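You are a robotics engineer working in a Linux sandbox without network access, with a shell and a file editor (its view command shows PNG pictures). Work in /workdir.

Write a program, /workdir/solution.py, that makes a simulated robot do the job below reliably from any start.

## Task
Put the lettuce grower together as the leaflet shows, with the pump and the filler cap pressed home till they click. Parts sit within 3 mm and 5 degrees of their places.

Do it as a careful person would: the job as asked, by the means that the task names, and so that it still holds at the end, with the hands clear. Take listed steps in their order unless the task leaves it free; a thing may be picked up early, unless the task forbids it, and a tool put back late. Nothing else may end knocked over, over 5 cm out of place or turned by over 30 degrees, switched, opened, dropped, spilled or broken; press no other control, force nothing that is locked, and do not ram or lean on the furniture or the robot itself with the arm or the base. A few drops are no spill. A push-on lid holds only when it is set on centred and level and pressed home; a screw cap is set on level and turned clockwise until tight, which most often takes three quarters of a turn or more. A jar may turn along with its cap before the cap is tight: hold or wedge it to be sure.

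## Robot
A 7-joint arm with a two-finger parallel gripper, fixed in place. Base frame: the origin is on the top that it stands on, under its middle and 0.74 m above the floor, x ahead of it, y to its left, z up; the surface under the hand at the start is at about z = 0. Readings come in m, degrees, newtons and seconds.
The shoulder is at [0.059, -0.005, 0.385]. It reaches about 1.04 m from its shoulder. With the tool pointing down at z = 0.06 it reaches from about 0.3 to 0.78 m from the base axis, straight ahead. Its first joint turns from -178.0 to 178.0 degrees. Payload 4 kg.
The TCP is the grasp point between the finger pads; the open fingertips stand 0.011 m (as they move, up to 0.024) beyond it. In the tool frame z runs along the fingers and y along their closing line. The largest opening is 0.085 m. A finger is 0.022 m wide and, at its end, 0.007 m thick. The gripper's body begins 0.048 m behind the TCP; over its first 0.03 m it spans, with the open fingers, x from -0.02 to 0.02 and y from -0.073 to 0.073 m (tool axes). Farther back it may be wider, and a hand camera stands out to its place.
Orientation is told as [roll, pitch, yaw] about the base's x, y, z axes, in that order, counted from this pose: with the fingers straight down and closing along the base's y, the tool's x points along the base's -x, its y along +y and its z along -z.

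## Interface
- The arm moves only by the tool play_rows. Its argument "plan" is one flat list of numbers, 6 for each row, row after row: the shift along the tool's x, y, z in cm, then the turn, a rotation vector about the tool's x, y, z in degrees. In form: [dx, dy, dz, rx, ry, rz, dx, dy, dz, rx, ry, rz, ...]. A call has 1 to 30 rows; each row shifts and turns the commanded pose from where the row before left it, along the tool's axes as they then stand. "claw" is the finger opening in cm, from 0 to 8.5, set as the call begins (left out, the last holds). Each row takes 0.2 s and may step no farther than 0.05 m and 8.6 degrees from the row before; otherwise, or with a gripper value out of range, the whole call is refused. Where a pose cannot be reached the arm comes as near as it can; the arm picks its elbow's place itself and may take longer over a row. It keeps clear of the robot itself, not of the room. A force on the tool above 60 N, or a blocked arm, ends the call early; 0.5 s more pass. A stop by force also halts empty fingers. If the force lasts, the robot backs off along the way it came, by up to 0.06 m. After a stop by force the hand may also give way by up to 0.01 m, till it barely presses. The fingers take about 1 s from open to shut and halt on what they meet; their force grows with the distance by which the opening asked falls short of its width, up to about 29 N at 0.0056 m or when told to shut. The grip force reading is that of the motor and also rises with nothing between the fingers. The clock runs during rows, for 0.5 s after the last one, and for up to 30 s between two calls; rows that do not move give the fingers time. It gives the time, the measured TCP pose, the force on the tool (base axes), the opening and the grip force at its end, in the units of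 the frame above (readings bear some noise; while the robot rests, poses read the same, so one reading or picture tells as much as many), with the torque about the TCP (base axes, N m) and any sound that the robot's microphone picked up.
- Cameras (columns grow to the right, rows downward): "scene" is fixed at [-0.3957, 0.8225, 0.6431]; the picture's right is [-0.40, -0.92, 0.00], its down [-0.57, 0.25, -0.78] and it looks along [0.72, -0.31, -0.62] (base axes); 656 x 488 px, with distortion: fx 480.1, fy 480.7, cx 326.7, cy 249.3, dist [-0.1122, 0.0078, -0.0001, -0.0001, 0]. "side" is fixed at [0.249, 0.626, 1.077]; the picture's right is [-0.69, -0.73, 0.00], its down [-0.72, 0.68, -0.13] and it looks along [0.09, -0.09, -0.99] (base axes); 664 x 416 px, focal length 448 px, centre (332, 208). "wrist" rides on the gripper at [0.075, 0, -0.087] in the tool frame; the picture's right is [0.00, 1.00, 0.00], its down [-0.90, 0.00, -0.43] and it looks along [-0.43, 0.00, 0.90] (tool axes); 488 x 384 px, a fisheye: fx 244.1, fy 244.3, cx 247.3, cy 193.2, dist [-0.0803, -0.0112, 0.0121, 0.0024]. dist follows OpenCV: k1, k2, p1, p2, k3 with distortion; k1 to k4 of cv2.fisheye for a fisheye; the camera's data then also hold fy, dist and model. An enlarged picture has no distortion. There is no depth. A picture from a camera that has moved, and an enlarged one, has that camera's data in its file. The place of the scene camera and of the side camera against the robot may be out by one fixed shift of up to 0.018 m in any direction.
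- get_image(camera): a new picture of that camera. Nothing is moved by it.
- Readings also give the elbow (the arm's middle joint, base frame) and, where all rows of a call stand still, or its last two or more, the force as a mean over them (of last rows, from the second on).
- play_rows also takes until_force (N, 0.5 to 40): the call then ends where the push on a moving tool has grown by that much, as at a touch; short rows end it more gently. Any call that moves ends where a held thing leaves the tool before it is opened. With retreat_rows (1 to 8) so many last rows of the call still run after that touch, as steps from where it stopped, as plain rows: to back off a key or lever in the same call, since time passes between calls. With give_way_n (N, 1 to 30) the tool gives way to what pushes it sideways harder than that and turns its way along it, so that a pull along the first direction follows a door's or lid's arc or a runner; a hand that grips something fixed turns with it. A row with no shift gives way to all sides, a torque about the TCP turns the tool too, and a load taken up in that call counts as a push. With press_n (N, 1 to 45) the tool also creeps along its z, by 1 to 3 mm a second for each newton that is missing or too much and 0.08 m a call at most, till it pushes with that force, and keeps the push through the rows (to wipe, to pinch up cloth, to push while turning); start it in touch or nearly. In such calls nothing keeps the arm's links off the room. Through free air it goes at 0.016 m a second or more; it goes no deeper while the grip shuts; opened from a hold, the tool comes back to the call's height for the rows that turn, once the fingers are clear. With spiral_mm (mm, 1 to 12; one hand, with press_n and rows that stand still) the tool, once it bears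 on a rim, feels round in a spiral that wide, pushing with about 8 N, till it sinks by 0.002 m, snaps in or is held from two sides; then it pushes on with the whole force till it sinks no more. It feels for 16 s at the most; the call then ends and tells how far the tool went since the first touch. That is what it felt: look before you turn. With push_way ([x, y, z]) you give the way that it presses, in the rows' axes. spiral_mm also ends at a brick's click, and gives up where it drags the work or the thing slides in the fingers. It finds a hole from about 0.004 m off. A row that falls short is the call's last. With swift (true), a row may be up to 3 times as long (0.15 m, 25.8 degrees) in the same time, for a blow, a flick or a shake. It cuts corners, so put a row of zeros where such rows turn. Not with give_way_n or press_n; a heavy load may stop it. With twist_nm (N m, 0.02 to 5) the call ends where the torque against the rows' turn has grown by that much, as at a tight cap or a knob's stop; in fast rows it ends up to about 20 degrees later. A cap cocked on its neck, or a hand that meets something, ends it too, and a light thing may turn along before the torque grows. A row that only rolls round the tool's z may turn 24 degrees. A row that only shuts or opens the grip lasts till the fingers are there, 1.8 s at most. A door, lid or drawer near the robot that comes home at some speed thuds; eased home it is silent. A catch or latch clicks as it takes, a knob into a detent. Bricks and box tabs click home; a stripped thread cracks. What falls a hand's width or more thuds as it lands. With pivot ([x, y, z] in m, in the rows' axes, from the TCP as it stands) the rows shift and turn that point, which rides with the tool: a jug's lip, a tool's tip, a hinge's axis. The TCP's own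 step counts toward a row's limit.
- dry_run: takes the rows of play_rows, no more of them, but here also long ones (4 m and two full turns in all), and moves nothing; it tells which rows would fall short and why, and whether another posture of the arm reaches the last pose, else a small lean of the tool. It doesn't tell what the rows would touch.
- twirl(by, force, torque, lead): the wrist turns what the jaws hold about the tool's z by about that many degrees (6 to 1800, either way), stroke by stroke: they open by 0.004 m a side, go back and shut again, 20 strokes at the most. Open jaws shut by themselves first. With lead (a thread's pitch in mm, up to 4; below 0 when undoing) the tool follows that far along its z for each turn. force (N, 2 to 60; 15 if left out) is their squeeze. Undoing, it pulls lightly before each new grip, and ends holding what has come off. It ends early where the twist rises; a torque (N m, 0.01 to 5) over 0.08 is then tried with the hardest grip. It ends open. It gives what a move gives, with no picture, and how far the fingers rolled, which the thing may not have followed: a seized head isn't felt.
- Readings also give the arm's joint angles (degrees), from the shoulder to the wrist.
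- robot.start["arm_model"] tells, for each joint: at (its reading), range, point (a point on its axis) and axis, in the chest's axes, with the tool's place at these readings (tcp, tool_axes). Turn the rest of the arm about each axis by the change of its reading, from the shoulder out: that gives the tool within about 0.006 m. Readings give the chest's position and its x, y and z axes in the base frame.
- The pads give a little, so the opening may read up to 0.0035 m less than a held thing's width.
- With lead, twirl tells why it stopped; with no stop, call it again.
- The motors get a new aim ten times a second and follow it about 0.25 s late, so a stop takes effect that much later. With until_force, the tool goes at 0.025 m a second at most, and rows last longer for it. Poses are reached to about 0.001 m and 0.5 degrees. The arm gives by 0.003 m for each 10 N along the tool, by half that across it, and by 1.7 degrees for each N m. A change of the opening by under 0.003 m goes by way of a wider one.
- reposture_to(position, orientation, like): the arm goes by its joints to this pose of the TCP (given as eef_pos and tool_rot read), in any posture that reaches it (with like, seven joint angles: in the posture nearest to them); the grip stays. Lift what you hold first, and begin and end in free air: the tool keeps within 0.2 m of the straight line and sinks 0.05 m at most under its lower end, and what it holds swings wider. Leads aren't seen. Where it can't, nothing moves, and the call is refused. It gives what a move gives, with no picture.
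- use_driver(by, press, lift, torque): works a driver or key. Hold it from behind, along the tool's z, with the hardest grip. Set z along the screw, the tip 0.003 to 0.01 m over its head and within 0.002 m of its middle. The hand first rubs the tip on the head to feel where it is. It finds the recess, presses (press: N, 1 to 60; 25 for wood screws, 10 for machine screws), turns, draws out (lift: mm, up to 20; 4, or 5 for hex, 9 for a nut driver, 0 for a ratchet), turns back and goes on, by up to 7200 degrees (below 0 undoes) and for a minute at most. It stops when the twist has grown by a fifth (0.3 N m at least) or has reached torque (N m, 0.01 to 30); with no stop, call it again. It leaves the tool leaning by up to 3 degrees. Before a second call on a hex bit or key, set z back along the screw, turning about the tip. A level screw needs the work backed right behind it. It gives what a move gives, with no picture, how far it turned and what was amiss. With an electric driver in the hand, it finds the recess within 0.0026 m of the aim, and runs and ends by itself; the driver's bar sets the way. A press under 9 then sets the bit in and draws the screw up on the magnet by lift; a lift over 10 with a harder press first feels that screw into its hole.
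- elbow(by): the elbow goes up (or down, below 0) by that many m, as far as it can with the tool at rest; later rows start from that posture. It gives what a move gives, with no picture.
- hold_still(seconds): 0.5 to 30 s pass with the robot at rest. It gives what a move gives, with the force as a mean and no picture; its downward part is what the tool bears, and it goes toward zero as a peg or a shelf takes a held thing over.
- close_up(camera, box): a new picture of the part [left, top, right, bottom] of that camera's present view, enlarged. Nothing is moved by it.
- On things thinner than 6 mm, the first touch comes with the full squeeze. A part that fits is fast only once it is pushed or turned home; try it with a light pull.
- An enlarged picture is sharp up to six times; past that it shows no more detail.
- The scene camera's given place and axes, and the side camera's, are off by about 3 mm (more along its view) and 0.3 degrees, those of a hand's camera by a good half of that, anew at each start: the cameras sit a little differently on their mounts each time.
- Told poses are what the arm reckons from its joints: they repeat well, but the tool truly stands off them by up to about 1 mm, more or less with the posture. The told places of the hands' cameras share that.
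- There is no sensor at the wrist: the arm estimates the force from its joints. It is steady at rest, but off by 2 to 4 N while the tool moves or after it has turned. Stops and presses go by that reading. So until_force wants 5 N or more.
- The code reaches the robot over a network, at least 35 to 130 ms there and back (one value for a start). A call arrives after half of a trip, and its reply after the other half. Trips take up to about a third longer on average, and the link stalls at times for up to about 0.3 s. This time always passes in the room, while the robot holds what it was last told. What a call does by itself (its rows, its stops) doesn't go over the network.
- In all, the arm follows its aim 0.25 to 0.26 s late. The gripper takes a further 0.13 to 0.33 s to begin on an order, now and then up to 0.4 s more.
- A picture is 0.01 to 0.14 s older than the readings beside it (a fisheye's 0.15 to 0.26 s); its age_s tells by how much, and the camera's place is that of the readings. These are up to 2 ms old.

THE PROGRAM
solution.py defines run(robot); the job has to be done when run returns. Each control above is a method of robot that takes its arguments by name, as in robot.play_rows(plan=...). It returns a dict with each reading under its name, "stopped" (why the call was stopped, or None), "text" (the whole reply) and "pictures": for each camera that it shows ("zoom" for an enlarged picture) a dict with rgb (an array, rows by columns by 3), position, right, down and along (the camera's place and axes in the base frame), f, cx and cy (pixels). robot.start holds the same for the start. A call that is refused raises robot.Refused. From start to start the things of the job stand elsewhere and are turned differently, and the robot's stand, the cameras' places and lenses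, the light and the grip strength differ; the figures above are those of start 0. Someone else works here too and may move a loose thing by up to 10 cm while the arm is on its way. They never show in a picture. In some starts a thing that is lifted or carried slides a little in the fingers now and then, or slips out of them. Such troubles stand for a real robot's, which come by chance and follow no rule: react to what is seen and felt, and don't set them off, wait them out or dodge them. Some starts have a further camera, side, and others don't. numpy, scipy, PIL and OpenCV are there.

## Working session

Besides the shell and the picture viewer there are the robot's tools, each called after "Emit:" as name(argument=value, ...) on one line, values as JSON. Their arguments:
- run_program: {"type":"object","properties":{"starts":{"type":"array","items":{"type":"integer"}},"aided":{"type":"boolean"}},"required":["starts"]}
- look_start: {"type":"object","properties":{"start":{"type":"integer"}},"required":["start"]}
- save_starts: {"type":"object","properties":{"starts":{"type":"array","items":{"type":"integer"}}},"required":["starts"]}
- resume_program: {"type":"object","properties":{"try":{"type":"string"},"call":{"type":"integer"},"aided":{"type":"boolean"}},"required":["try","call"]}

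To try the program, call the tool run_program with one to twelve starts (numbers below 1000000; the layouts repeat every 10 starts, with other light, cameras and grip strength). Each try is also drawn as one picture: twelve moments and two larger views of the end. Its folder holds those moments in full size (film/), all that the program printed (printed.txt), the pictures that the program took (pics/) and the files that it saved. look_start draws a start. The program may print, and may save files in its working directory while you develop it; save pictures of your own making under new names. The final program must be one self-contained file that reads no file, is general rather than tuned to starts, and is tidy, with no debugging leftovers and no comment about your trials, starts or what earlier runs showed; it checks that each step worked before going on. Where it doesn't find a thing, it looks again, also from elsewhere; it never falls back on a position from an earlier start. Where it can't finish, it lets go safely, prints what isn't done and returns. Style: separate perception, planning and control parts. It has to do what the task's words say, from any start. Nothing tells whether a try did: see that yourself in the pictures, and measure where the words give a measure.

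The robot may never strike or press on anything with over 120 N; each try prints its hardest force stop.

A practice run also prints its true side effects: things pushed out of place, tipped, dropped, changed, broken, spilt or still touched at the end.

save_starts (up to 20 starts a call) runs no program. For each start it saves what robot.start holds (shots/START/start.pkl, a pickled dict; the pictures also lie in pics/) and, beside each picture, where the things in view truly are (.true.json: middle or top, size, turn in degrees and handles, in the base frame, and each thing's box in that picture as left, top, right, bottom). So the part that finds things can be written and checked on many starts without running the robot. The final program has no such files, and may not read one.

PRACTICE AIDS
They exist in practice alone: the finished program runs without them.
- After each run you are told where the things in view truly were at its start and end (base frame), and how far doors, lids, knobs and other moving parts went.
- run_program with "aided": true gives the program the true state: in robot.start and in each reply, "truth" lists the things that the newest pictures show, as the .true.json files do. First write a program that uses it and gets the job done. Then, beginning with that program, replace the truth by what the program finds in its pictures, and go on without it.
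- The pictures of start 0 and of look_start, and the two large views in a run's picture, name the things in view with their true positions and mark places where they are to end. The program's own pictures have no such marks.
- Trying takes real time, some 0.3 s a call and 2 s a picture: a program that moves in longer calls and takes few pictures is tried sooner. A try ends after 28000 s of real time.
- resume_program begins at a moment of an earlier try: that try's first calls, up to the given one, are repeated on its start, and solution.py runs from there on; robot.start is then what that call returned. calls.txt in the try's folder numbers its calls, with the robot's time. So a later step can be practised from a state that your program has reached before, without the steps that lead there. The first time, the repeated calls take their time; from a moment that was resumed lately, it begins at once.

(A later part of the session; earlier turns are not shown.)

View /workdir/v.png

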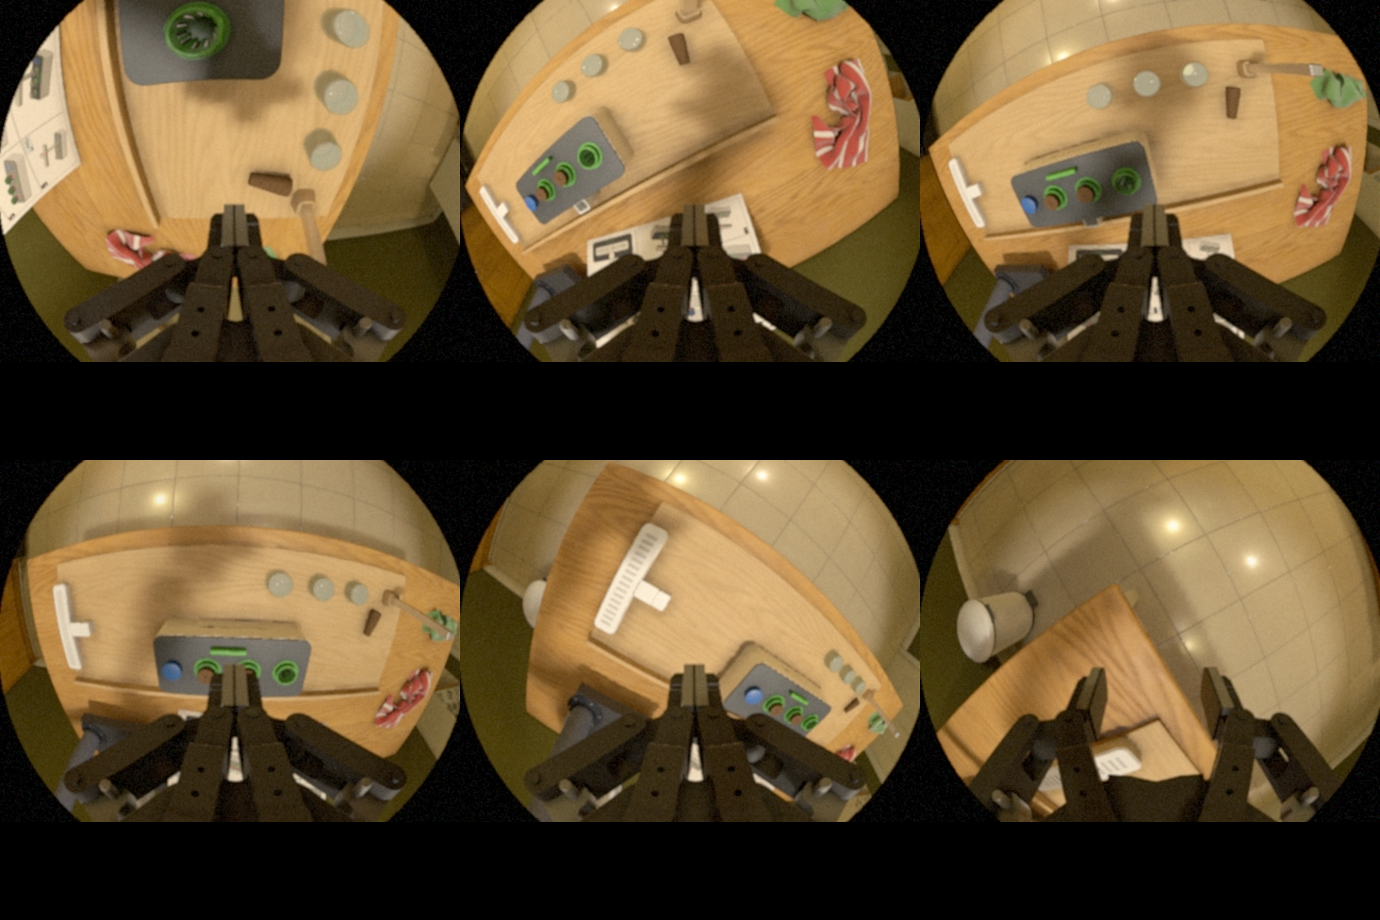

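```bash
cd /workdir; wc -l src/*.py dev/*.py; cat build.sh
```

```text
   306 src/a_kit.py
   369 src/b_perception.py
   356 src/c_planning.py
   448 src/d_control.py
    54 dev/base.py
     8 dev/calls.py
    28 dev/cam.py
    20 dev/col.py
    35 dev/dims.py
    10 dev/e.py
    32 dev/e1.py
    38 dev/e2.py
    53 dev/e3.py
    60 dev/e4.py
    68 dev/e5.py
    51 dev/e6.py
    10 dev/ed.py
    34 dev/kin.py
    67 dev/lib.py
    21 dev/m1.py
    15 dev/m2.py
    82 dev/meas.py
     8 dev/mv.py
    19 dev/plan_test.py
    13 dev/reg.py
    71 dev/shim.py
     8 dev/show.py
    15 dev/t1.py
    26 dev/t2.py
    30 dev/tb.py
    19 dev/x1.py
  2374 total
#!/bin/sh
cd /workdir
cat src/a_kit.py src/b_perception.py src/c_planning.py src/d_control.py > solution.py
if [ -n "$1" ]; then cat dev/$1.py >> solution.py; fi
python3 -m py_compile solution.py
```

```bash
cd /workdir; cat src/a_kit.py
```

```text
"""Assembles the lettuce grower in the order of its leaflet.

The file has four parts: geometry and the kit's shapes, perception (wrist
camera), planning (grips, postures, paths) and control (moves and the job).
Lengths are in mm, angles in degrees and poses in the base frame unless noted.
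"""
import itertools
from dataclasses import dataclass, field

import cv2
import numpy as np
from scipy.spatial.transform import Rotation


# =============================================================================
# Geometry
# =============================================================================

UP = np.array([0.0, 0.0, 1.0])
FINGERS_DOWN = np.diag([-1.0, 1.0, -1.0])


def rotation(vector):
    return Rotation.from_rotvec(vector, degrees=True).as_matrix()


def rotation_vector(matrix):
    return Rotation.from_matrix(matrix).as_rotvec(degrees=True)


def unit(vectors):
    return vectors / (np.linalg.norm(vectors, axis=-1, keepdims=True) + 1e-12)


def wrap(angle, period=360.0):
    return (angle + period / 2) % period - period / 2


def ramp(values, low, high):
    return np.clip((values - low) / (high - low), 0.0, 1.0)


class Pose:
    """A rigid placement: axes R (as columns) and origin p."""

    def __init__(self, R=np.eye(3), p=(0, 0, 0)):
        self.R = np.array(R, float)
        self.p = np.array(p, float)

    @staticmethod
    def level(x, y, z, yaw=0.0):
        return Pose(rotation(yaw * UP), (x, y, z))

    def __matmul__(self, other):
        R = self.R @ other.R
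        return Pose(1.5 * R - 0.5 * R @ R.T @ R, self.apply(other.p))   # keeps the axes square

    def apply(self, points):
        return np.asarray(points, float) @ self.R.T + self.p

    def inverse(self):
        return Pose(self.R.T, -self.p @ self.R)

    def moved(self, shift):
        return Pose(self.R, self.p + shift)

    def at_height(self, z):
        return Pose(self.R, (self.p[0], self.p[1], z))

    def nudged(self, frame, twist):
        """This pose, shifted by twist[:3] and turned by twist[3:] in the given frame."""
        return frame @ Pose(rotation(twist[3:]), twist[:3]) @ frame.inverse() @ self

    def apart(self, other):
        """The distance and the angle to another pose."""
        return (np.linalg.norm(self.p - other.p),
                np.linalg.norm(rotation_vector(self.R.T @ other.R)))

    @property
    def yaw(self):
        return np.degrees(np.arctan2(-self.R[0, 1], self.R[1, 1]))

    @property
    def tilt(self):
        return np.degrees(np.arccos(np.clip(self.R[2, 2], -1, 1)))


def hand_axes(yaw, lean=0.0):
    """Tool axes; a positive lean tips the fingers away from the camera's side."""
    return rotation(yaw * UP) @ rotation([0, -lean, 0]) @ FINGERS_DOWN


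class Boxes:
    """A set of oriented boxes, for clearance and line-of-sight tests."""

    def __init__(self, R, centre, half):
        self.R, self.centre, self.half = R, centre, half

    @staticmethod
    def of(extents):
        """Boxes from rows of (x0, x1, y0, y1, z0, z1)."""
        ends = np.array(extents, float).reshape(-1, 3, 2)
        return Boxes(np.tile(np.eye(3), (len(ends), 1, 1)), ends.mean(2),
                     np.abs(ends[..., 1] - ends[..., 0]) / 2)

    def at(self, pose):
        return Boxes(pose.R @ self.R, pose.apply(self.centre), self.half)

    def __add__(self, other):
        return Boxes(np.concatenate([self.R, other.R]),
                     np.concatenate([self.centre, other.centre]),
                     np.concatenate([self.half, other.half]))

    def lowest(self):
        return (self.centre[:, 2] - (np.abs(self.R[:, 2]) * self.half).sum(1)).min()

    def gap(self, other, enough=60.0):
        """The least separation from the other boxes (negative where they overlap)."""
        offset = other.centre[None] - self.centre[:, None]
        bulk = np.linalg.norm(self.half, axis=1)[:, None] + np.linalg.norm(other.half, axis=1)
        i, j = np.nonzero(np.linalg.norm(offset, axis=2) < bulk + enough)
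        if not len(i):
            return enough
        a, b = self.R[i].transpose(0, 2, 1), other.R[j].transpose(0, 2, 1)
        crossed = np.cross(a[:, :, None], b[:, None]).reshape(-1, 9, 3)
        crossed = unit(crossed) * (np.linalg.norm(crossed, axis=2, keepdims=True) > 1e-3)
        axes = np.concatenate([a, b, crossed], axis=1)
        gaps = (np.abs(axes @ offset[i, j][..., None])
                - np.abs(axes @ self.R[i]) @ self.half[i][..., None]
                - np.abs(axes @ other.R[j]) @ other.half[j][..., None])[..., 0]
        gaps[~axes.any(2)] = -np.inf
        return min(enough, gaps.max(1).min())

    def hide(self, eye, points):
        """Which of the points have a box between them and the eye."""
        hidden = np.zeros(len(points), bool)
        rays = points - eye
        for R, centre, half in zip(self.R, self.centre, self.half):
            origin, way = (eye - centre) @ R, rays @ R + 1e-9
            a, b = (-half - origin) / way, (half - origin) / way
            enter, leave = np.minimum(a, b).max(1), np.maximum(a, b).min(1)
            hidden |= (enter < leave) & (enter < 1) & (leave > 0)
        return hidden


NO_BOXES = Boxes.of([])


# =============================================================================
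# The robot's hand and stand, and the kit
# =============================================================================

MAX_OPENING = 85.0
CAMERA_IN_HAND = np.array([75.0, 0.0, -87.0])
MAST_AXIS, MAST_RADIUS = np.array([-55.0, 175.0]), 32.0
STAND = Boxes.of([(-92, 122, -122, 222, 60, 102), (-88, -22, 142, 208, 60, 1200),
                  (-10, 130, -70, 70, 0, 450)])
BOARD_TOP = 12.0


def fingertip(width):
    """How far the fingertips stand beyond the TCP at this opening."""
    return 24.0 - 57.2 + np.sqrt(57.2 ** 2 - (width / 2 - 4.6) ** 2)


def finger_boxes(width):
    """The fingers and the palm, in the tool frame."""
    half, tip = width / 2, fingertip(width)
    boxes = [(-37, 37, -38, 38, -100, -65)]
    for side in (-1, 1):
        boxes += [(-11, 11, side * half, side * (half + 7.5), tip - 38, tip),
                  (-14, 14, side * (half + 1), side * (half + 16), tip - 48, tip - 20),
                  (-20, 20, side * (half + 1), side * min(half + 36, 73), tip - 72, tip - 48),
                  (-20, 20, side * half / 2, side * (half / 2 + 55), -95, tip - 60)]
    return Boxes.of(boxes)


def hand_boxes(width):
    """The whole hand with its wrist and camera, in the tool frame."""
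    return finger_boxes(width) + Boxes.of([(-43, 43, -45, 45, -320, -95),
                                           (35, 98, -45, 45, -160, -85)])


def circle(radius, z, x=0.0):
    angle = np.linspace(0, 2 * np.pi, 48, endpoint=False)
    return np.stack([x + radius * np.cos(angle), radius * np.sin(angle), np.full(48, z)], 1)


def oblong(half_x, half_y, radius, z, x=0.0, y=0.0):
    corners = []
    for quarter, (sx, sy) in enumerate([(1, 1), (-1, 1), (-1, -1), (1, -1)]):
        angle = (quarter + np.linspace(0, 1, 7)) * np.pi / 2
        corners.append(np.stack([x + sx * (half_x - radius) + radius * np.cos(angle),
                                 y + sy * (half_y - radius) + radius * np.sin(angle),
                                 np.full(7, z)], 1))
    return np.vstack(corners)


# Cues weigh the logarithms of red, green and blue; each is higher inside an outline than outside.
BLUER, GREENER, PALER = (-1, 0, 1), (-1, 1.6, -0.6), (0, 0, 1)
DARKER, DULLER, BROWNER = (-0.33, -0.33, -0.33), (-1, 0, 0), (0.5, -1, -0.5)
ANY_EDGE = None


class Outline:
    """A convex feature whose silhouette shows as an edge of the given cue."""

    def __init__(self, cue, *curves):
        self.cue = cue
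        self.points = np.vstack(curves)
        self.breadth = np.ptp(self.points, axis=0)[:2].min()


@dataclass(eq=False)
class Kind:
    """A kind of part, described in its own frame: origin at its foot, z up."""
    name: str
    colour: str
    size: tuple                 # half length, half width and height of its main body
    outlines: list
    solid: Boxes
    swatch: np.ndarray          # points on it that have its colour
    period: float = 0.0         # the turn after which it looks the same; 0 if it is round
    width: float = 0.0          # its width between the fingers
    pinch: tuple = (0, 0, 0)    # where the fingertips end
    grip_yaws: tuple = ()       # yaws of the hand against the part, if it is not round
    leans: tuple = (0, 10, -10, 18, -18, 25, -25)
    entry: float = 0.0          # how far its foot goes past the mouth of its place
    clicks: bool = False


HOLES = (42.0, -28.0, -98.0)
SOCKET_Y = 75.0

TANK = Kind(
    "tank", "white", (140, 62, 78), period=360,
    outlines=[Outline(PALER, oblong(140, 62, 18, 78)),
              Outline(DARKER, oblong(137, 59, 15, 78)),
              Outline(PALER, oblong(17, 13, 4, 71, y=SOCKET_Y)),
              Outline(BLUER, circle(24.5, 17, x=98), circle(24.5, 4, x=98))],
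    solid=Boxes.of([(-140, 140, 58, 62, 0, 76), (-140, 140, -62, -58, 0, 76),
                    (136, 140, -62, 62, 0, 76), (-140, -136, -62, 62, 0, 76),
                    (-17, 17, 62, 88, 0, 70)]),
    swatch=oblong(90, 35, 10, 40))
DECK = Kind(
    "deck", "grey", (140, 62, 12), period=360,
    outlines=[Outline(DULLER, oblong(140, 62, 18, 11.7), oblong(140, 62, 18, 8)),
              Outline(GREENER, oblong(27.5, 2.5, 1, 30.5, 7.3, -43),
                      oblong(29, 3.8, 2, 29, 7.3, -43), oblong(29, 3.8, 2, 12, 7.3, -43))]
    + [Outline(ANY_EDGE, circle(19, 12, x=x)) for x in HOLES],
    solid=Boxes.of([(-140, 140, -62, 62, 0, 10), (-22, 36, -47, -39, 10, 30),
                    (92, 118, -13, 13, 10, 24)]),
    swatch=oblong(125, 28, 10, 12),
    width=8, pinch=(7, -43, 13.5), grip_yaws=(180, 0), leans=(0, 10, -10), entry=8)
HOOD = Kind(
    "hood", "white", (112, 22, 25), period=360,
    outlines=[Outline(PALER, oblong(112, 22.2, 9, 25)),
              Outline(ANY_EDGE, oblong(16, 12, 3, 24.5, y=SOCKET_Y))]
    + [Outline(DARKER, oblong(1.4, 11.6, 1.3, 25.2, x=12.5 * (i + 0.5))) for i in range(-8, 8)],
    solid=Boxes.of([(-115, 115, -25, 25, 0, 24), (-17, 17, 25, 88, 0, 24)]),
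    swatch=np.vstack([oblong(105, 17, 4, 25), oblong(10, 24, 8, 24, y=56)]),
    width=34, pinch=(0, 38, 3), grip_yaws=(90, -90), leans=(0, 10, -10), entry=21)
POST = Kind(
    "post", "metal", (12, 8, 220), period=180,
    outlines=[Outline(ANY_EDGE, oblong(11.9, 7.9, 1.8, 0), oblong(11.9, 7.9, 1.8, 218.3),
                      oblong(10.4, 6.4, 0.5, 220.4))],
    solid=Boxes.of([(-12, 12, -8, 8, 0, 220)]), swatch=circle(4, 220),
    width=16, pinch=(0, 0, 168), grip_yaws=(0, 180), leans=(25, 32, 39, 45), entry=51)
PUMP = Kind(
    "pump", "blue", (20, 20, 36),
    outlines=[Outline(BLUER, circle(20, 31.5), circle(16, 36)),
              Outline(DULLER, circle(20, 2.3), circle(20, 31.5), circle(16, 36))],
    solid=Boxes.of([(-20, 20, -20, 20, 0, 36), (-5, 5, -5, 5, 36, 48)]), swatch=circle(13, 36),
    width=40, pinch=(0, 0, 20), leans=(0, 10), entry=9, clicks=True)
CAP = Kind(
    "filler cap", "blue", (17.4, 17.4, 16),
    outlines=[Outline(BLUER, circle(17.4, 14.3), circle(17.1, 15.8)),
              Outline(DULLER, circle(17.4, 1), circle(17.4, 14.3), circle(17.1, 15.8))],
    solid=Boxes.of([(-17, 17, -17, 17, 0, 16)]), swatch=circle(11, 16),
    width=35, pinch=(0, 0, 3.5), leans=(0, 10, 18), entry=12, clicks=True)
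BASKET = Kind(
    "basket", "green", (24, 24, 55),
    outlines=[Outline(DARKER, circle(16.9, 55.4)),
              Outline(GREENER, circle(24, 40.3), circle(24, 43.5), circle(19.4, 55.4))],
    solid=Boxes.of([(-17, 17, -17, 17, 0, 39), (-24, 24, -24, 24, 39, 42),
                    (-20, 20, -20, 20, 42, 54)]),
    swatch=circle(18, 52),
    width=40, pinch=(0, 0, 44.5), entry=38)
POD = Kind(
    "pod", "brown", (14.8, 14.8, 62),
    outlines=[Outline(BROWNER, circle(9.8, 0), circle(14.9, 49.4), circle(14.9, 61.7))],
    solid=Boxes.of([(-15, 15, -15, 15, 0, 62)]), swatch=circle(9, 45),
    width=30, pinch=(0, 0, 52.5), entry=51)
DOME = Kind(
    "dome", "milky", (23.6, 23.6, 37.2),
    outlines=[Outline(PALER, circle(22, 37.1)),
              Outline(ANY_EDGE, circle(23.6, 0), circle(23.8, 31.5), circle(22, 37.1))],
    solid=Boxes.of([(-24, 24, -24, 24, 0, 37)]), swatch=circle(15, 37),
    width=48, pinch=(0, 0, 15.5), entry=12)

KIT = {TANK: 1, PUMP: 1, DECK: 1, CAP: 1, BASKET: 3, POD: 3, DOME: 3, POST: 1, HOOD: 1}

# The board's rail and, behind it, the room that the leaflet on its easel may take (tank frame).
BEHIND_TANK = Boxes.of([(-450, 450, 102, 120, -12, 28), (-400, 400, 140, 450, -12, 50),
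                        (-400, 400, 185, 450, -12, 140), (-400, 400, 225, 450, -12, 262)])
```

```bash
cd /workdir; cat src/b_perception.py
```

```text
# =============================================================================
# Perception
# =============================================================================

class View:
    """One picture of the wrist camera, with the state of the hand when it was taken."""

    def __init__(self, picture, tool, width, mount):
        self.picture, self.tool, self.mount = picture, tool, mount
        axes = np.stack([picture["right"], picture["down"], picture["along"]], 1)
        self.told = Pose(axes, 1000 * np.asarray(picture["position"]))
        self.focal = picture["f"]
        self.fisheye = picture.get("model") == "fisheye"
        self.rgb = cv2.GaussianBlur(np.asarray(picture["rgb"], np.float32), (0, 0), 0.8)
        self.log = np.log(self.rgb + 25)
        self.blockers = finger_boxes(width).at(tool)
        self.colours = {}

    @property
    def mount_frame(self):
        return Pose(self.tool.R, self.told.p)

    @property
    def camera(self):
        return self.told.nudged(self.mount_frame, self.mount)

    def project(self, points):
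        x, y, z = np.moveaxis(self.camera.inverse().apply(points), -1, 0)
        if self.fisheye:
            radius = np.hypot(x, y) + 1e-9
            angle = np.minimum(np.arctan2(radius, z), 1.4)
            scale = angle * np.polyval([*self.picture["dist"][3::-1], 1], angle ** 2) / radius
        else:
            scale = 1 / np.maximum(z, 1.0)
        return np.stack([self.picture["cx"] - 0.5 + self.focal * x * scale,
                         self.picture["cy"] - 0.5
                         + self.picture.get("fy", self.focal) * y * scale], -1)

    def frames(self, points):
        """Which of the points fall within the picture."""
        pixels = self.project(points)
        size = np.array(self.rgb.shape[1::-1])
        inside = ((pixels > 3) & (pixels < size - 4)).all(-1)
        if self.fisheye:
            inside &= np.linalg.norm(pixels - size / 2, axis=-1) < 0.48 * size.max()
        return inside

    def sees(self, points, others=NO_BOXES):
        seen = self.frames(points)
        seen[seen] = ~(self.blockers + others).hide(self.camera.p, points[seen])
        return seen

    def match(self, colour, points):
        """How well the picture matches a colour at a two-dimensional array of points."""
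        if colour not in self.colours:
            self.colours[colour] = colour_map(self, colour)
        return self.sample(self.colours[colour], points)

    def sample(self, image, points):
        """The image's values at a two-dimensional array of points in space."""
        return read_pixels(image, self.project(points))


def read_pixels(image, pixels):
    pixels = pixels.astype(np.float32)
    return cv2.remap(image, pixels[..., 0], pixels[..., 1], cv2.INTER_LINEAR,
                     borderMode=cv2.BORDER_REPLICATE)


@dataclass(eq=False)
class Sighting:
    """A fitted pose and how well the pictures bear it out."""
    pose: Pose
    support: float = 0.0        # share of the visible outline that lies on an edge
    firmness: float = 0.0       # the same share, for the motion that the edges show least
    seen: float = 0.0           # share of the outline that is in view
    mount: np.ndarray = field(default_factory=lambda: np.zeros(6))

    def good(self, support=0.6):
        return self.support >= support and self.firmness >= support / 2 and self.seen >= 0.15


def silhouette(outline, pose, view, others):
    """Visible points on an outline's silhouette, their outward normals and their share."""
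    eye = view.camera.p
    points = pose.apply(outline.points)
    if outline.breadth * view.focal < 3 * np.linalg.norm(points[0] - eye):
        return points[:0], points[:0], 0
    sight = unit(points - eye)
    axis = unit(sight.mean(0))
    across = unit(np.cross(axis, view.told.R[:, 0]))
    flat = sight @ np.stack([across, np.cross(axis, across)], 1)
    flat /= np.maximum(sight @ axis, 0.05)[:, None]
    hull = cv2.convexHull(flat.astype(np.float32), returnPoints=False)[:, 0]
    loop = np.append(hull, hull[0])
    chords = np.linalg.norm(np.diff(sight[loop], axis=0), axis=1)
    arc = np.append(0, np.cumsum(chords + 1e-9))
    count = int(np.clip(arc[-1] * view.focal / 4, 8, 160))
    stations = (np.arange(count) + 0.5) * arc[-1] / count
    side = np.searchsorted(arc, stations) - 1
    start, end = points[loop[side]], points[loop[side + 1]]
    spots = start + (end - start) * ((stations - arc[side]) / np.diff(arc)[side])[:, None]
    normals = unit(np.cross(end - start, spots - eye))
    normals *= -np.sign(normals @ axis)[:, None]
    margin = 2.5 * np.linalg.norm(spots - eye, axis=1, keepdims=True) / min(view.focal, 300)
    seen = view.sees(spots + margin * normals, others) & view.sees(spots - margin * normals, others)
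    return spots[seen], normals[seen], count


def edge_strength(change, cue):
    """How strongly a change of colour, taken from outside to inside, answers a cue."""
    if cue is not ANY_EDGE:
        return change @ np.array(cue, np.float32)
    shade = change.mean(-1, keepdims=True)
    return np.sqrt(shade[..., 0] ** 2 + 3 * ((change - shade) ** 2).sum(-1))


def find_edges(view, spots, normals, cue, reach):
    """Looks along the normals for edges.

    Gives their offsets in pixels (nan where there is none) and the rate at which
    each spot's image moves along its normal as the spot moves in space.
    """
    pixels = view.project(spots)
    rates = np.stack([view.project(spots + 0.1 * step) - pixels for step in np.eye(3)], 2) * 10
    along = unit((rates @ np.cross(normals, spots - view.camera.p)[..., None])[..., 0])
    outward = np.stack([along[:, 1], -along[:, 0]], 1)
    gradient = (outward[:, None] @ rates)[:, 0]
    sign = np.sign((gradient * normals).sum(1))[:, None]
    outward, gradient = outward * sign, gradient * sign
    span = max(2.5, reach * np.median(np.linalg.norm(gradient, axis=1)))
    steps = np.arange(-np.ceil(span) - 1.5, np.ceil(span) + 1.6, 0.5)
    lines = pixels[:, None] + steps[:, None] * outward[:, None]
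    profile = sum(read_pixels(view.rgb, lines + shift * along[:, None])
                  for shift in (-1.5, 0, 1.5)) / 3
    profile /= profile.mean(1, keepdims=True) + 25
    strength = edge_strength(profile[:, :-4] - profile[:, 4:], cue)
    steps = steps[2:-2]
    before, peak, after = strength[:, :-2], strength[:, 1:-1], strength[:, 2:]
    merit = np.where((peak >= before) & (peak > after) & (peak > 0.045), peak, 0)
    merit = merit * np.exp(-0.5 * (steps[1:-1] / span) ** 2)
    best = (np.arange(len(spots)), merit.argmax(1))
    curve = np.minimum((before - 2 * peak + after)[best], -1e-6)
    offsets = steps[1:-1][best[1]] + 0.25 * (before - after)[best] / curve
    return np.where(merit[best] > 0, offsets, np.nan), gradient


def twist_rates(gradient, spots, frame):
    """The image motion of the spots for each of a frame's three shifts and three turns."""
    return np.hstack([gradient @ frame.R,
                      np.radians(np.cross(spots - frame.p, gradient) @ frame.R)])


ON_A_LEVEL = (10, 10, 0, 0, 0, 10)
MOUNT_PLAY = (2.5, 2.5, 2.5, 0.01, 0.01, 0.1)


def fit(outlines, pose, views, play=ON_A_LEVEL, frame=None, others=NO_BOXES,
        reaches=(4, 2.5, 1.5, 1.5), mount_play=(0,) * 6):
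    """Moves a pose till its outlines lie on the pictures' edges.

    play tells how far it is expected to shift and turn in the frame, and
    mount_play how far the camera may sit off its told place on the hand.
    """
    frame = frame or pose
    spread = np.array([*play, *mount_play], float)
    free = spread > 0
    stiffness = np.diag(1 / spread[free] ** 2)
    change, fitted = np.zeros(12), pose
    for reach in reaches:
        offsets, rates, slack, total = [], [], [], 0
        for view, outline in itertools.product(views, outlines):
            spots, normals, count = silhouette(outline, fitted, view, others)
            total += count
            if len(spots) < 3:
                continue
            offset, gradient = find_edges(view, spots, normals, outline.cue, reach)
            rate = np.hstack([twist_rates(gradient, spots, frame),
                              -twist_rates(gradient, spots, view.mount_frame)])
            offsets.append(offset - rate[:, 6:] @ change[6:])
            rates.append(rate[:, free])
            slack.append(np.maximum(1.0, 0.55 * np.linalg.norm(gradient, axis=1)))
        if not offsets:
            return Sighting(pose)
        offsets, rates, slack = np.concatenate(offsets), np.vstack(rates), np.concatenate(slack)
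        found, offsets = np.isfinite(offsets), np.nan_to_num(offsets)
        step = np.zeros(free.sum())
        for _ in range(5):
            miss = (offsets - rates @ step) / slack
            weight = found / (1 + (miss / (0.6 * reach)) ** 2) ** 2 / slack ** 2
            step = np.linalg.solve(rates.T @ (rates * weight[:, None]) + stiffness,
                                   rates.T @ (weight * offsets) - stiffness @ change[free])
        change[free] += step
        fitted = pose.nudged(frame, change[:6])
    on_edge = found & (np.abs(offsets - rates @ step) < slack)
    rates = rates / slack[:, None]
    shown = rates[on_edge].T @ rates[on_edge]
    firmness = np.linalg.eigvals(np.linalg.solve(rates.T @ rates + stiffness, shown + stiffness))
    return Sighting(fitted, on_edge.mean(), firmness.real.min(), len(offsets) / total, change[6:])


def twist_grid(*axes):
    """Every combination of six ranges, each given as (limit, step) or as 0."""
    ranges = [np.arange(-(a[0] // a[1]), a[0] // a[1] + 1) * a[1] if a else [0.0] for a in axes]
    return np.array(list(itertools.product(*ranges)), float)


def sweep(outlines, pose, views, twists, frame=None, others=NO_BOXES, depth=2.0):
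    """The contrast across the outlines, from 0 to 1, for each trial twist of a pose."""
    frame = frame or pose
    turns = frame.R @ rotation(twists[:, 3:])
    origins = frame.apply(twists[:, :3])[:, None]
    score, count = np.zeros(len(twists)), 1
    for view, outline in itertools.product(views, outlines):
        spots, normals, _ = silhouette(outline, pose, view, others)
        if len(spots) < 3:
            continue
        spots, normals = spots[::2], normals[::2]
        inner, outer = (
            view.sample(view.log, frame.inverse().apply(spots + way * normals)
                        @ turns.transpose(0, 2, 1) + origins) for way in (-depth, depth))
        score += np.tanh(edge_strength(inner - outer, outline.cue) / 0.25).sum(1)
        count += len(spots)
    return score / count


def free_turn(kind, value):
    return value if kind.period else 0


def locate(kind, pose, views, span=10, turn=8, others=NO_BOXES):
    """Finds a standing part within a few mm and degrees of a pose."""
    twists = twist_grid((span, 2), (span, 2), 0, 0, 0, free_turn(kind, (turn, 1.5)))
    best = twists[sweep(kind.outlines[:5], pose, views, twists, others=others).argmax()]
    return fit(kind.outlines, pose.nudged(pose, best), views, others=others,
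               play=(10, 10, 0, 0, 0, free_turn(kind, 10)))


def locate_in_hand(kind, pose, views, wide):
    """Finds a held part, which may have slid or turned between the pads."""
    pads = views[0].tool @ Pose(p=(0, 0, fingertip(kind.width) - 8))
    if wide:
        far = 30 if kind.period else 12
        twists = twist_grid((far, 2), 0, (far, 2), 0, (10, 2.5), 0)
        score = sweep(kind.outlines[:5], pose, views, twists, pads, depth=1.5)
        pose = pose.nudged(pads, twists[(score - 0.003 * np.linalg.norm(twists, axis=1)).argmax()])
    return fit(kind.outlines, pose, views, play=(3, 1, 3, 0.5, 3, 0.5), frame=pads)


def colour_map(view, colour):
    """How well each pixel matches the colour of a kind of part, from 0 to 1."""
    red, green, blue = np.moveaxis(np.log(view.rgb + 4), -1, 0)
    u, v, light = green - red, blue - red, (red + green) / 2
    wood = (np.abs(u + 0.27) < 0.15) & (v < -0.5) & (light > 3.5)
    light = light - (np.median(light[wood]) if wood.any() else 4.8)
    plain = ramp(v, -0.58, -0.42) * ramp(u, 0.18, 0.08) * ramp(v, 0.2, 0.08)
    if colour == "blue":
        return ramp(v, -0.05, 0.2) * ramp(u - v, 0.1, -0.05)
    if colour == "green":
        return ramp(u, 0.0, 0.2) * ramp(u - v, 0.3, 0.6)
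    if colour == "brown":
        return ramp(light, -0.3, -0.7) * ramp(u, -0.12, -0.25)
    if colour == "grey":
        return plain * ramp(light, 0.3, -0.1)
    return plain * ramp(light, -0.9, -0.4)


@dataclass
class Area:
    """A rectangle of the table to search in."""
    frame: Pose
    half_x: float
    half_y: float


class Map:
    """A grid of cells over an area, on a level plane."""

    def __init__(self, area, z, cell):
        self.cell = cell
        x, y = np.meshgrid(*[np.arange(-half, half + cell / 2, cell)
                             for half in (area.half_x, area.half_y)])
        self.points = area.frame.at_height(z).apply(np.stack([x, y, 0 * x], -1))

    def seen_in(self, view):
        return view.sees(self.points.reshape(-1, 3)).reshape(self.points.shape[:2])

    def peaks(self, score, spacing, count, least):
        size = 2 * int(spacing / self.cell) + 1
        tops = (score >= cv2.dilate(score, np.ones((size, size), np.uint8))) & (score > least)
        cells = np.argwhere(tops)
        return [tuple(cell) for cell in cells[np.argsort(-score[tops])[:count]]]


def footprint_kernel(kind, cell, yaw):
    """A pattern that answers to a part's colour within its footprint but not around it."""
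    half_x, half_y = kind.size[:2]
    reach = int((np.hypot(half_x, half_y) + 25) / cell)
    x, y = np.meshgrid(*[np.arange(-reach, reach + 1) * cell] * 2)
    if kind.period:
        c, s = np.cos(np.radians(yaw)), np.sin(np.radians(yaw))
        outside = np.maximum(np.abs(c * x + s * y) - half_x, np.abs(c * y - s * x) - half_y)
    else:
        outside = np.hypot(x, y) - half_x
    body, border = outside < 0, (outside > 5) & (outside < 20)
    return (body / body.sum() - border / border.sum()).astype(np.float32)


def coloured_candidates(kind, views, area, foot):
    """Rough poses at which a patch has the part's colour and footprint."""
    top_only = kind.period or kind is DOME
    plane = Map(area, foot + kind.size[2] * (1 if top_only else 0.6), cell=4)
    seen = [plane.seen_in(view) for view in views]
    match = sum(view.match(kind.colour, plane.points) * mask
                for view, mask in zip(views, seen)) / np.maximum(sum(seen), 1)
    yaws = np.arange(0, 180, 6) if kind.period else [0]
    scores = np.stack([cv2.filter2D(match.astype(np.float32), -1, footprint_kernel(kind, 4, yaw))
                       for yaw in yaws])
    cells = plane.peaks(scores.max(0), kind.size[1], 3 * KIT[kind] + 3, least=0.15)
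    turns = area.frame.yaw + np.array(yaws)[scores.argmax(0)]
    return [Pose.level(*plane.points[cell][:2], foot, turns[cell] + flip)
            for cell in cells for flip in ((0, 180) if kind.period else (0,))]


def upright_bar_candidates(kind, views, area, foot):
    """Rough poses at which every picture shows two upright edges a post's width apart."""
    plane = Map(area, foot, cell=3)
    heights = np.linspace(0.25, 0.95, 8) * kind.size[2]
    total, count = 0, 0
    for view in views:
        sideways = unit(np.cross(plane.points - view.camera.p, UP))
        sides = []
        for offset in (-10.5, 10.5):
            line = plane.points + offset * sideways
            sides.append([np.tanh(edge_strength(
                view.sample(view.log, line + z * UP - 3 * sideways)
                - view.sample(view.log, line + z * UP + 3 * sideways), ANY_EDGE) / 0.15)
                for z in heights])
        for z, left, right in zip(heights, *sides):
            seen = Map(area, foot + z, cell=3).seen_in(view)
            total, count = total + np.minimum(left, right) * seen, count + seen
    score = (total / (count + 4)).astype(np.float32)
    return [Pose.level(*plane.points[cell][:2], foot, yaw)
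            for cell in plane.peaks(score, 20, 8, least=0.25) for yaw in (0, 45, 90, 135)]


def colour_share(kind, pose, views):
    """How much of the part's inside has its colour."""
    if kind.colour == "metal":
        return 1.0
    inside = pose.apply(kind.swatch)
    shares = [view.match(kind.colour, inside[None])[0][view.sees(inside)]
              for view in views]
    shares = np.concatenate(shares)
    return shares.mean() if len(shares) else 0.0


def search(kind, views, area, foot=BOARD_TOP, others=NO_BOXES):
    """Every sighting of a standing part of this kind in an area, best first."""
    candidates = upright_bar_candidates if kind.colour == "metal" else coloured_candidates
    sightings = [locate(kind, pose, views, turn=22 if kind is POST else 6, others=others)
                 for pose in candidates(kind, views, area, foot)]
    kept = []
    for sighting in sorted(sightings, key=lambda s: -s.support * colour_share(kind, s.pose, views)):
        if all(sighting.pose.apart(k.pose)[0] > 1.5 * kind.size[1] for k in kept):
            kept.append(sighting)
    return kept
```

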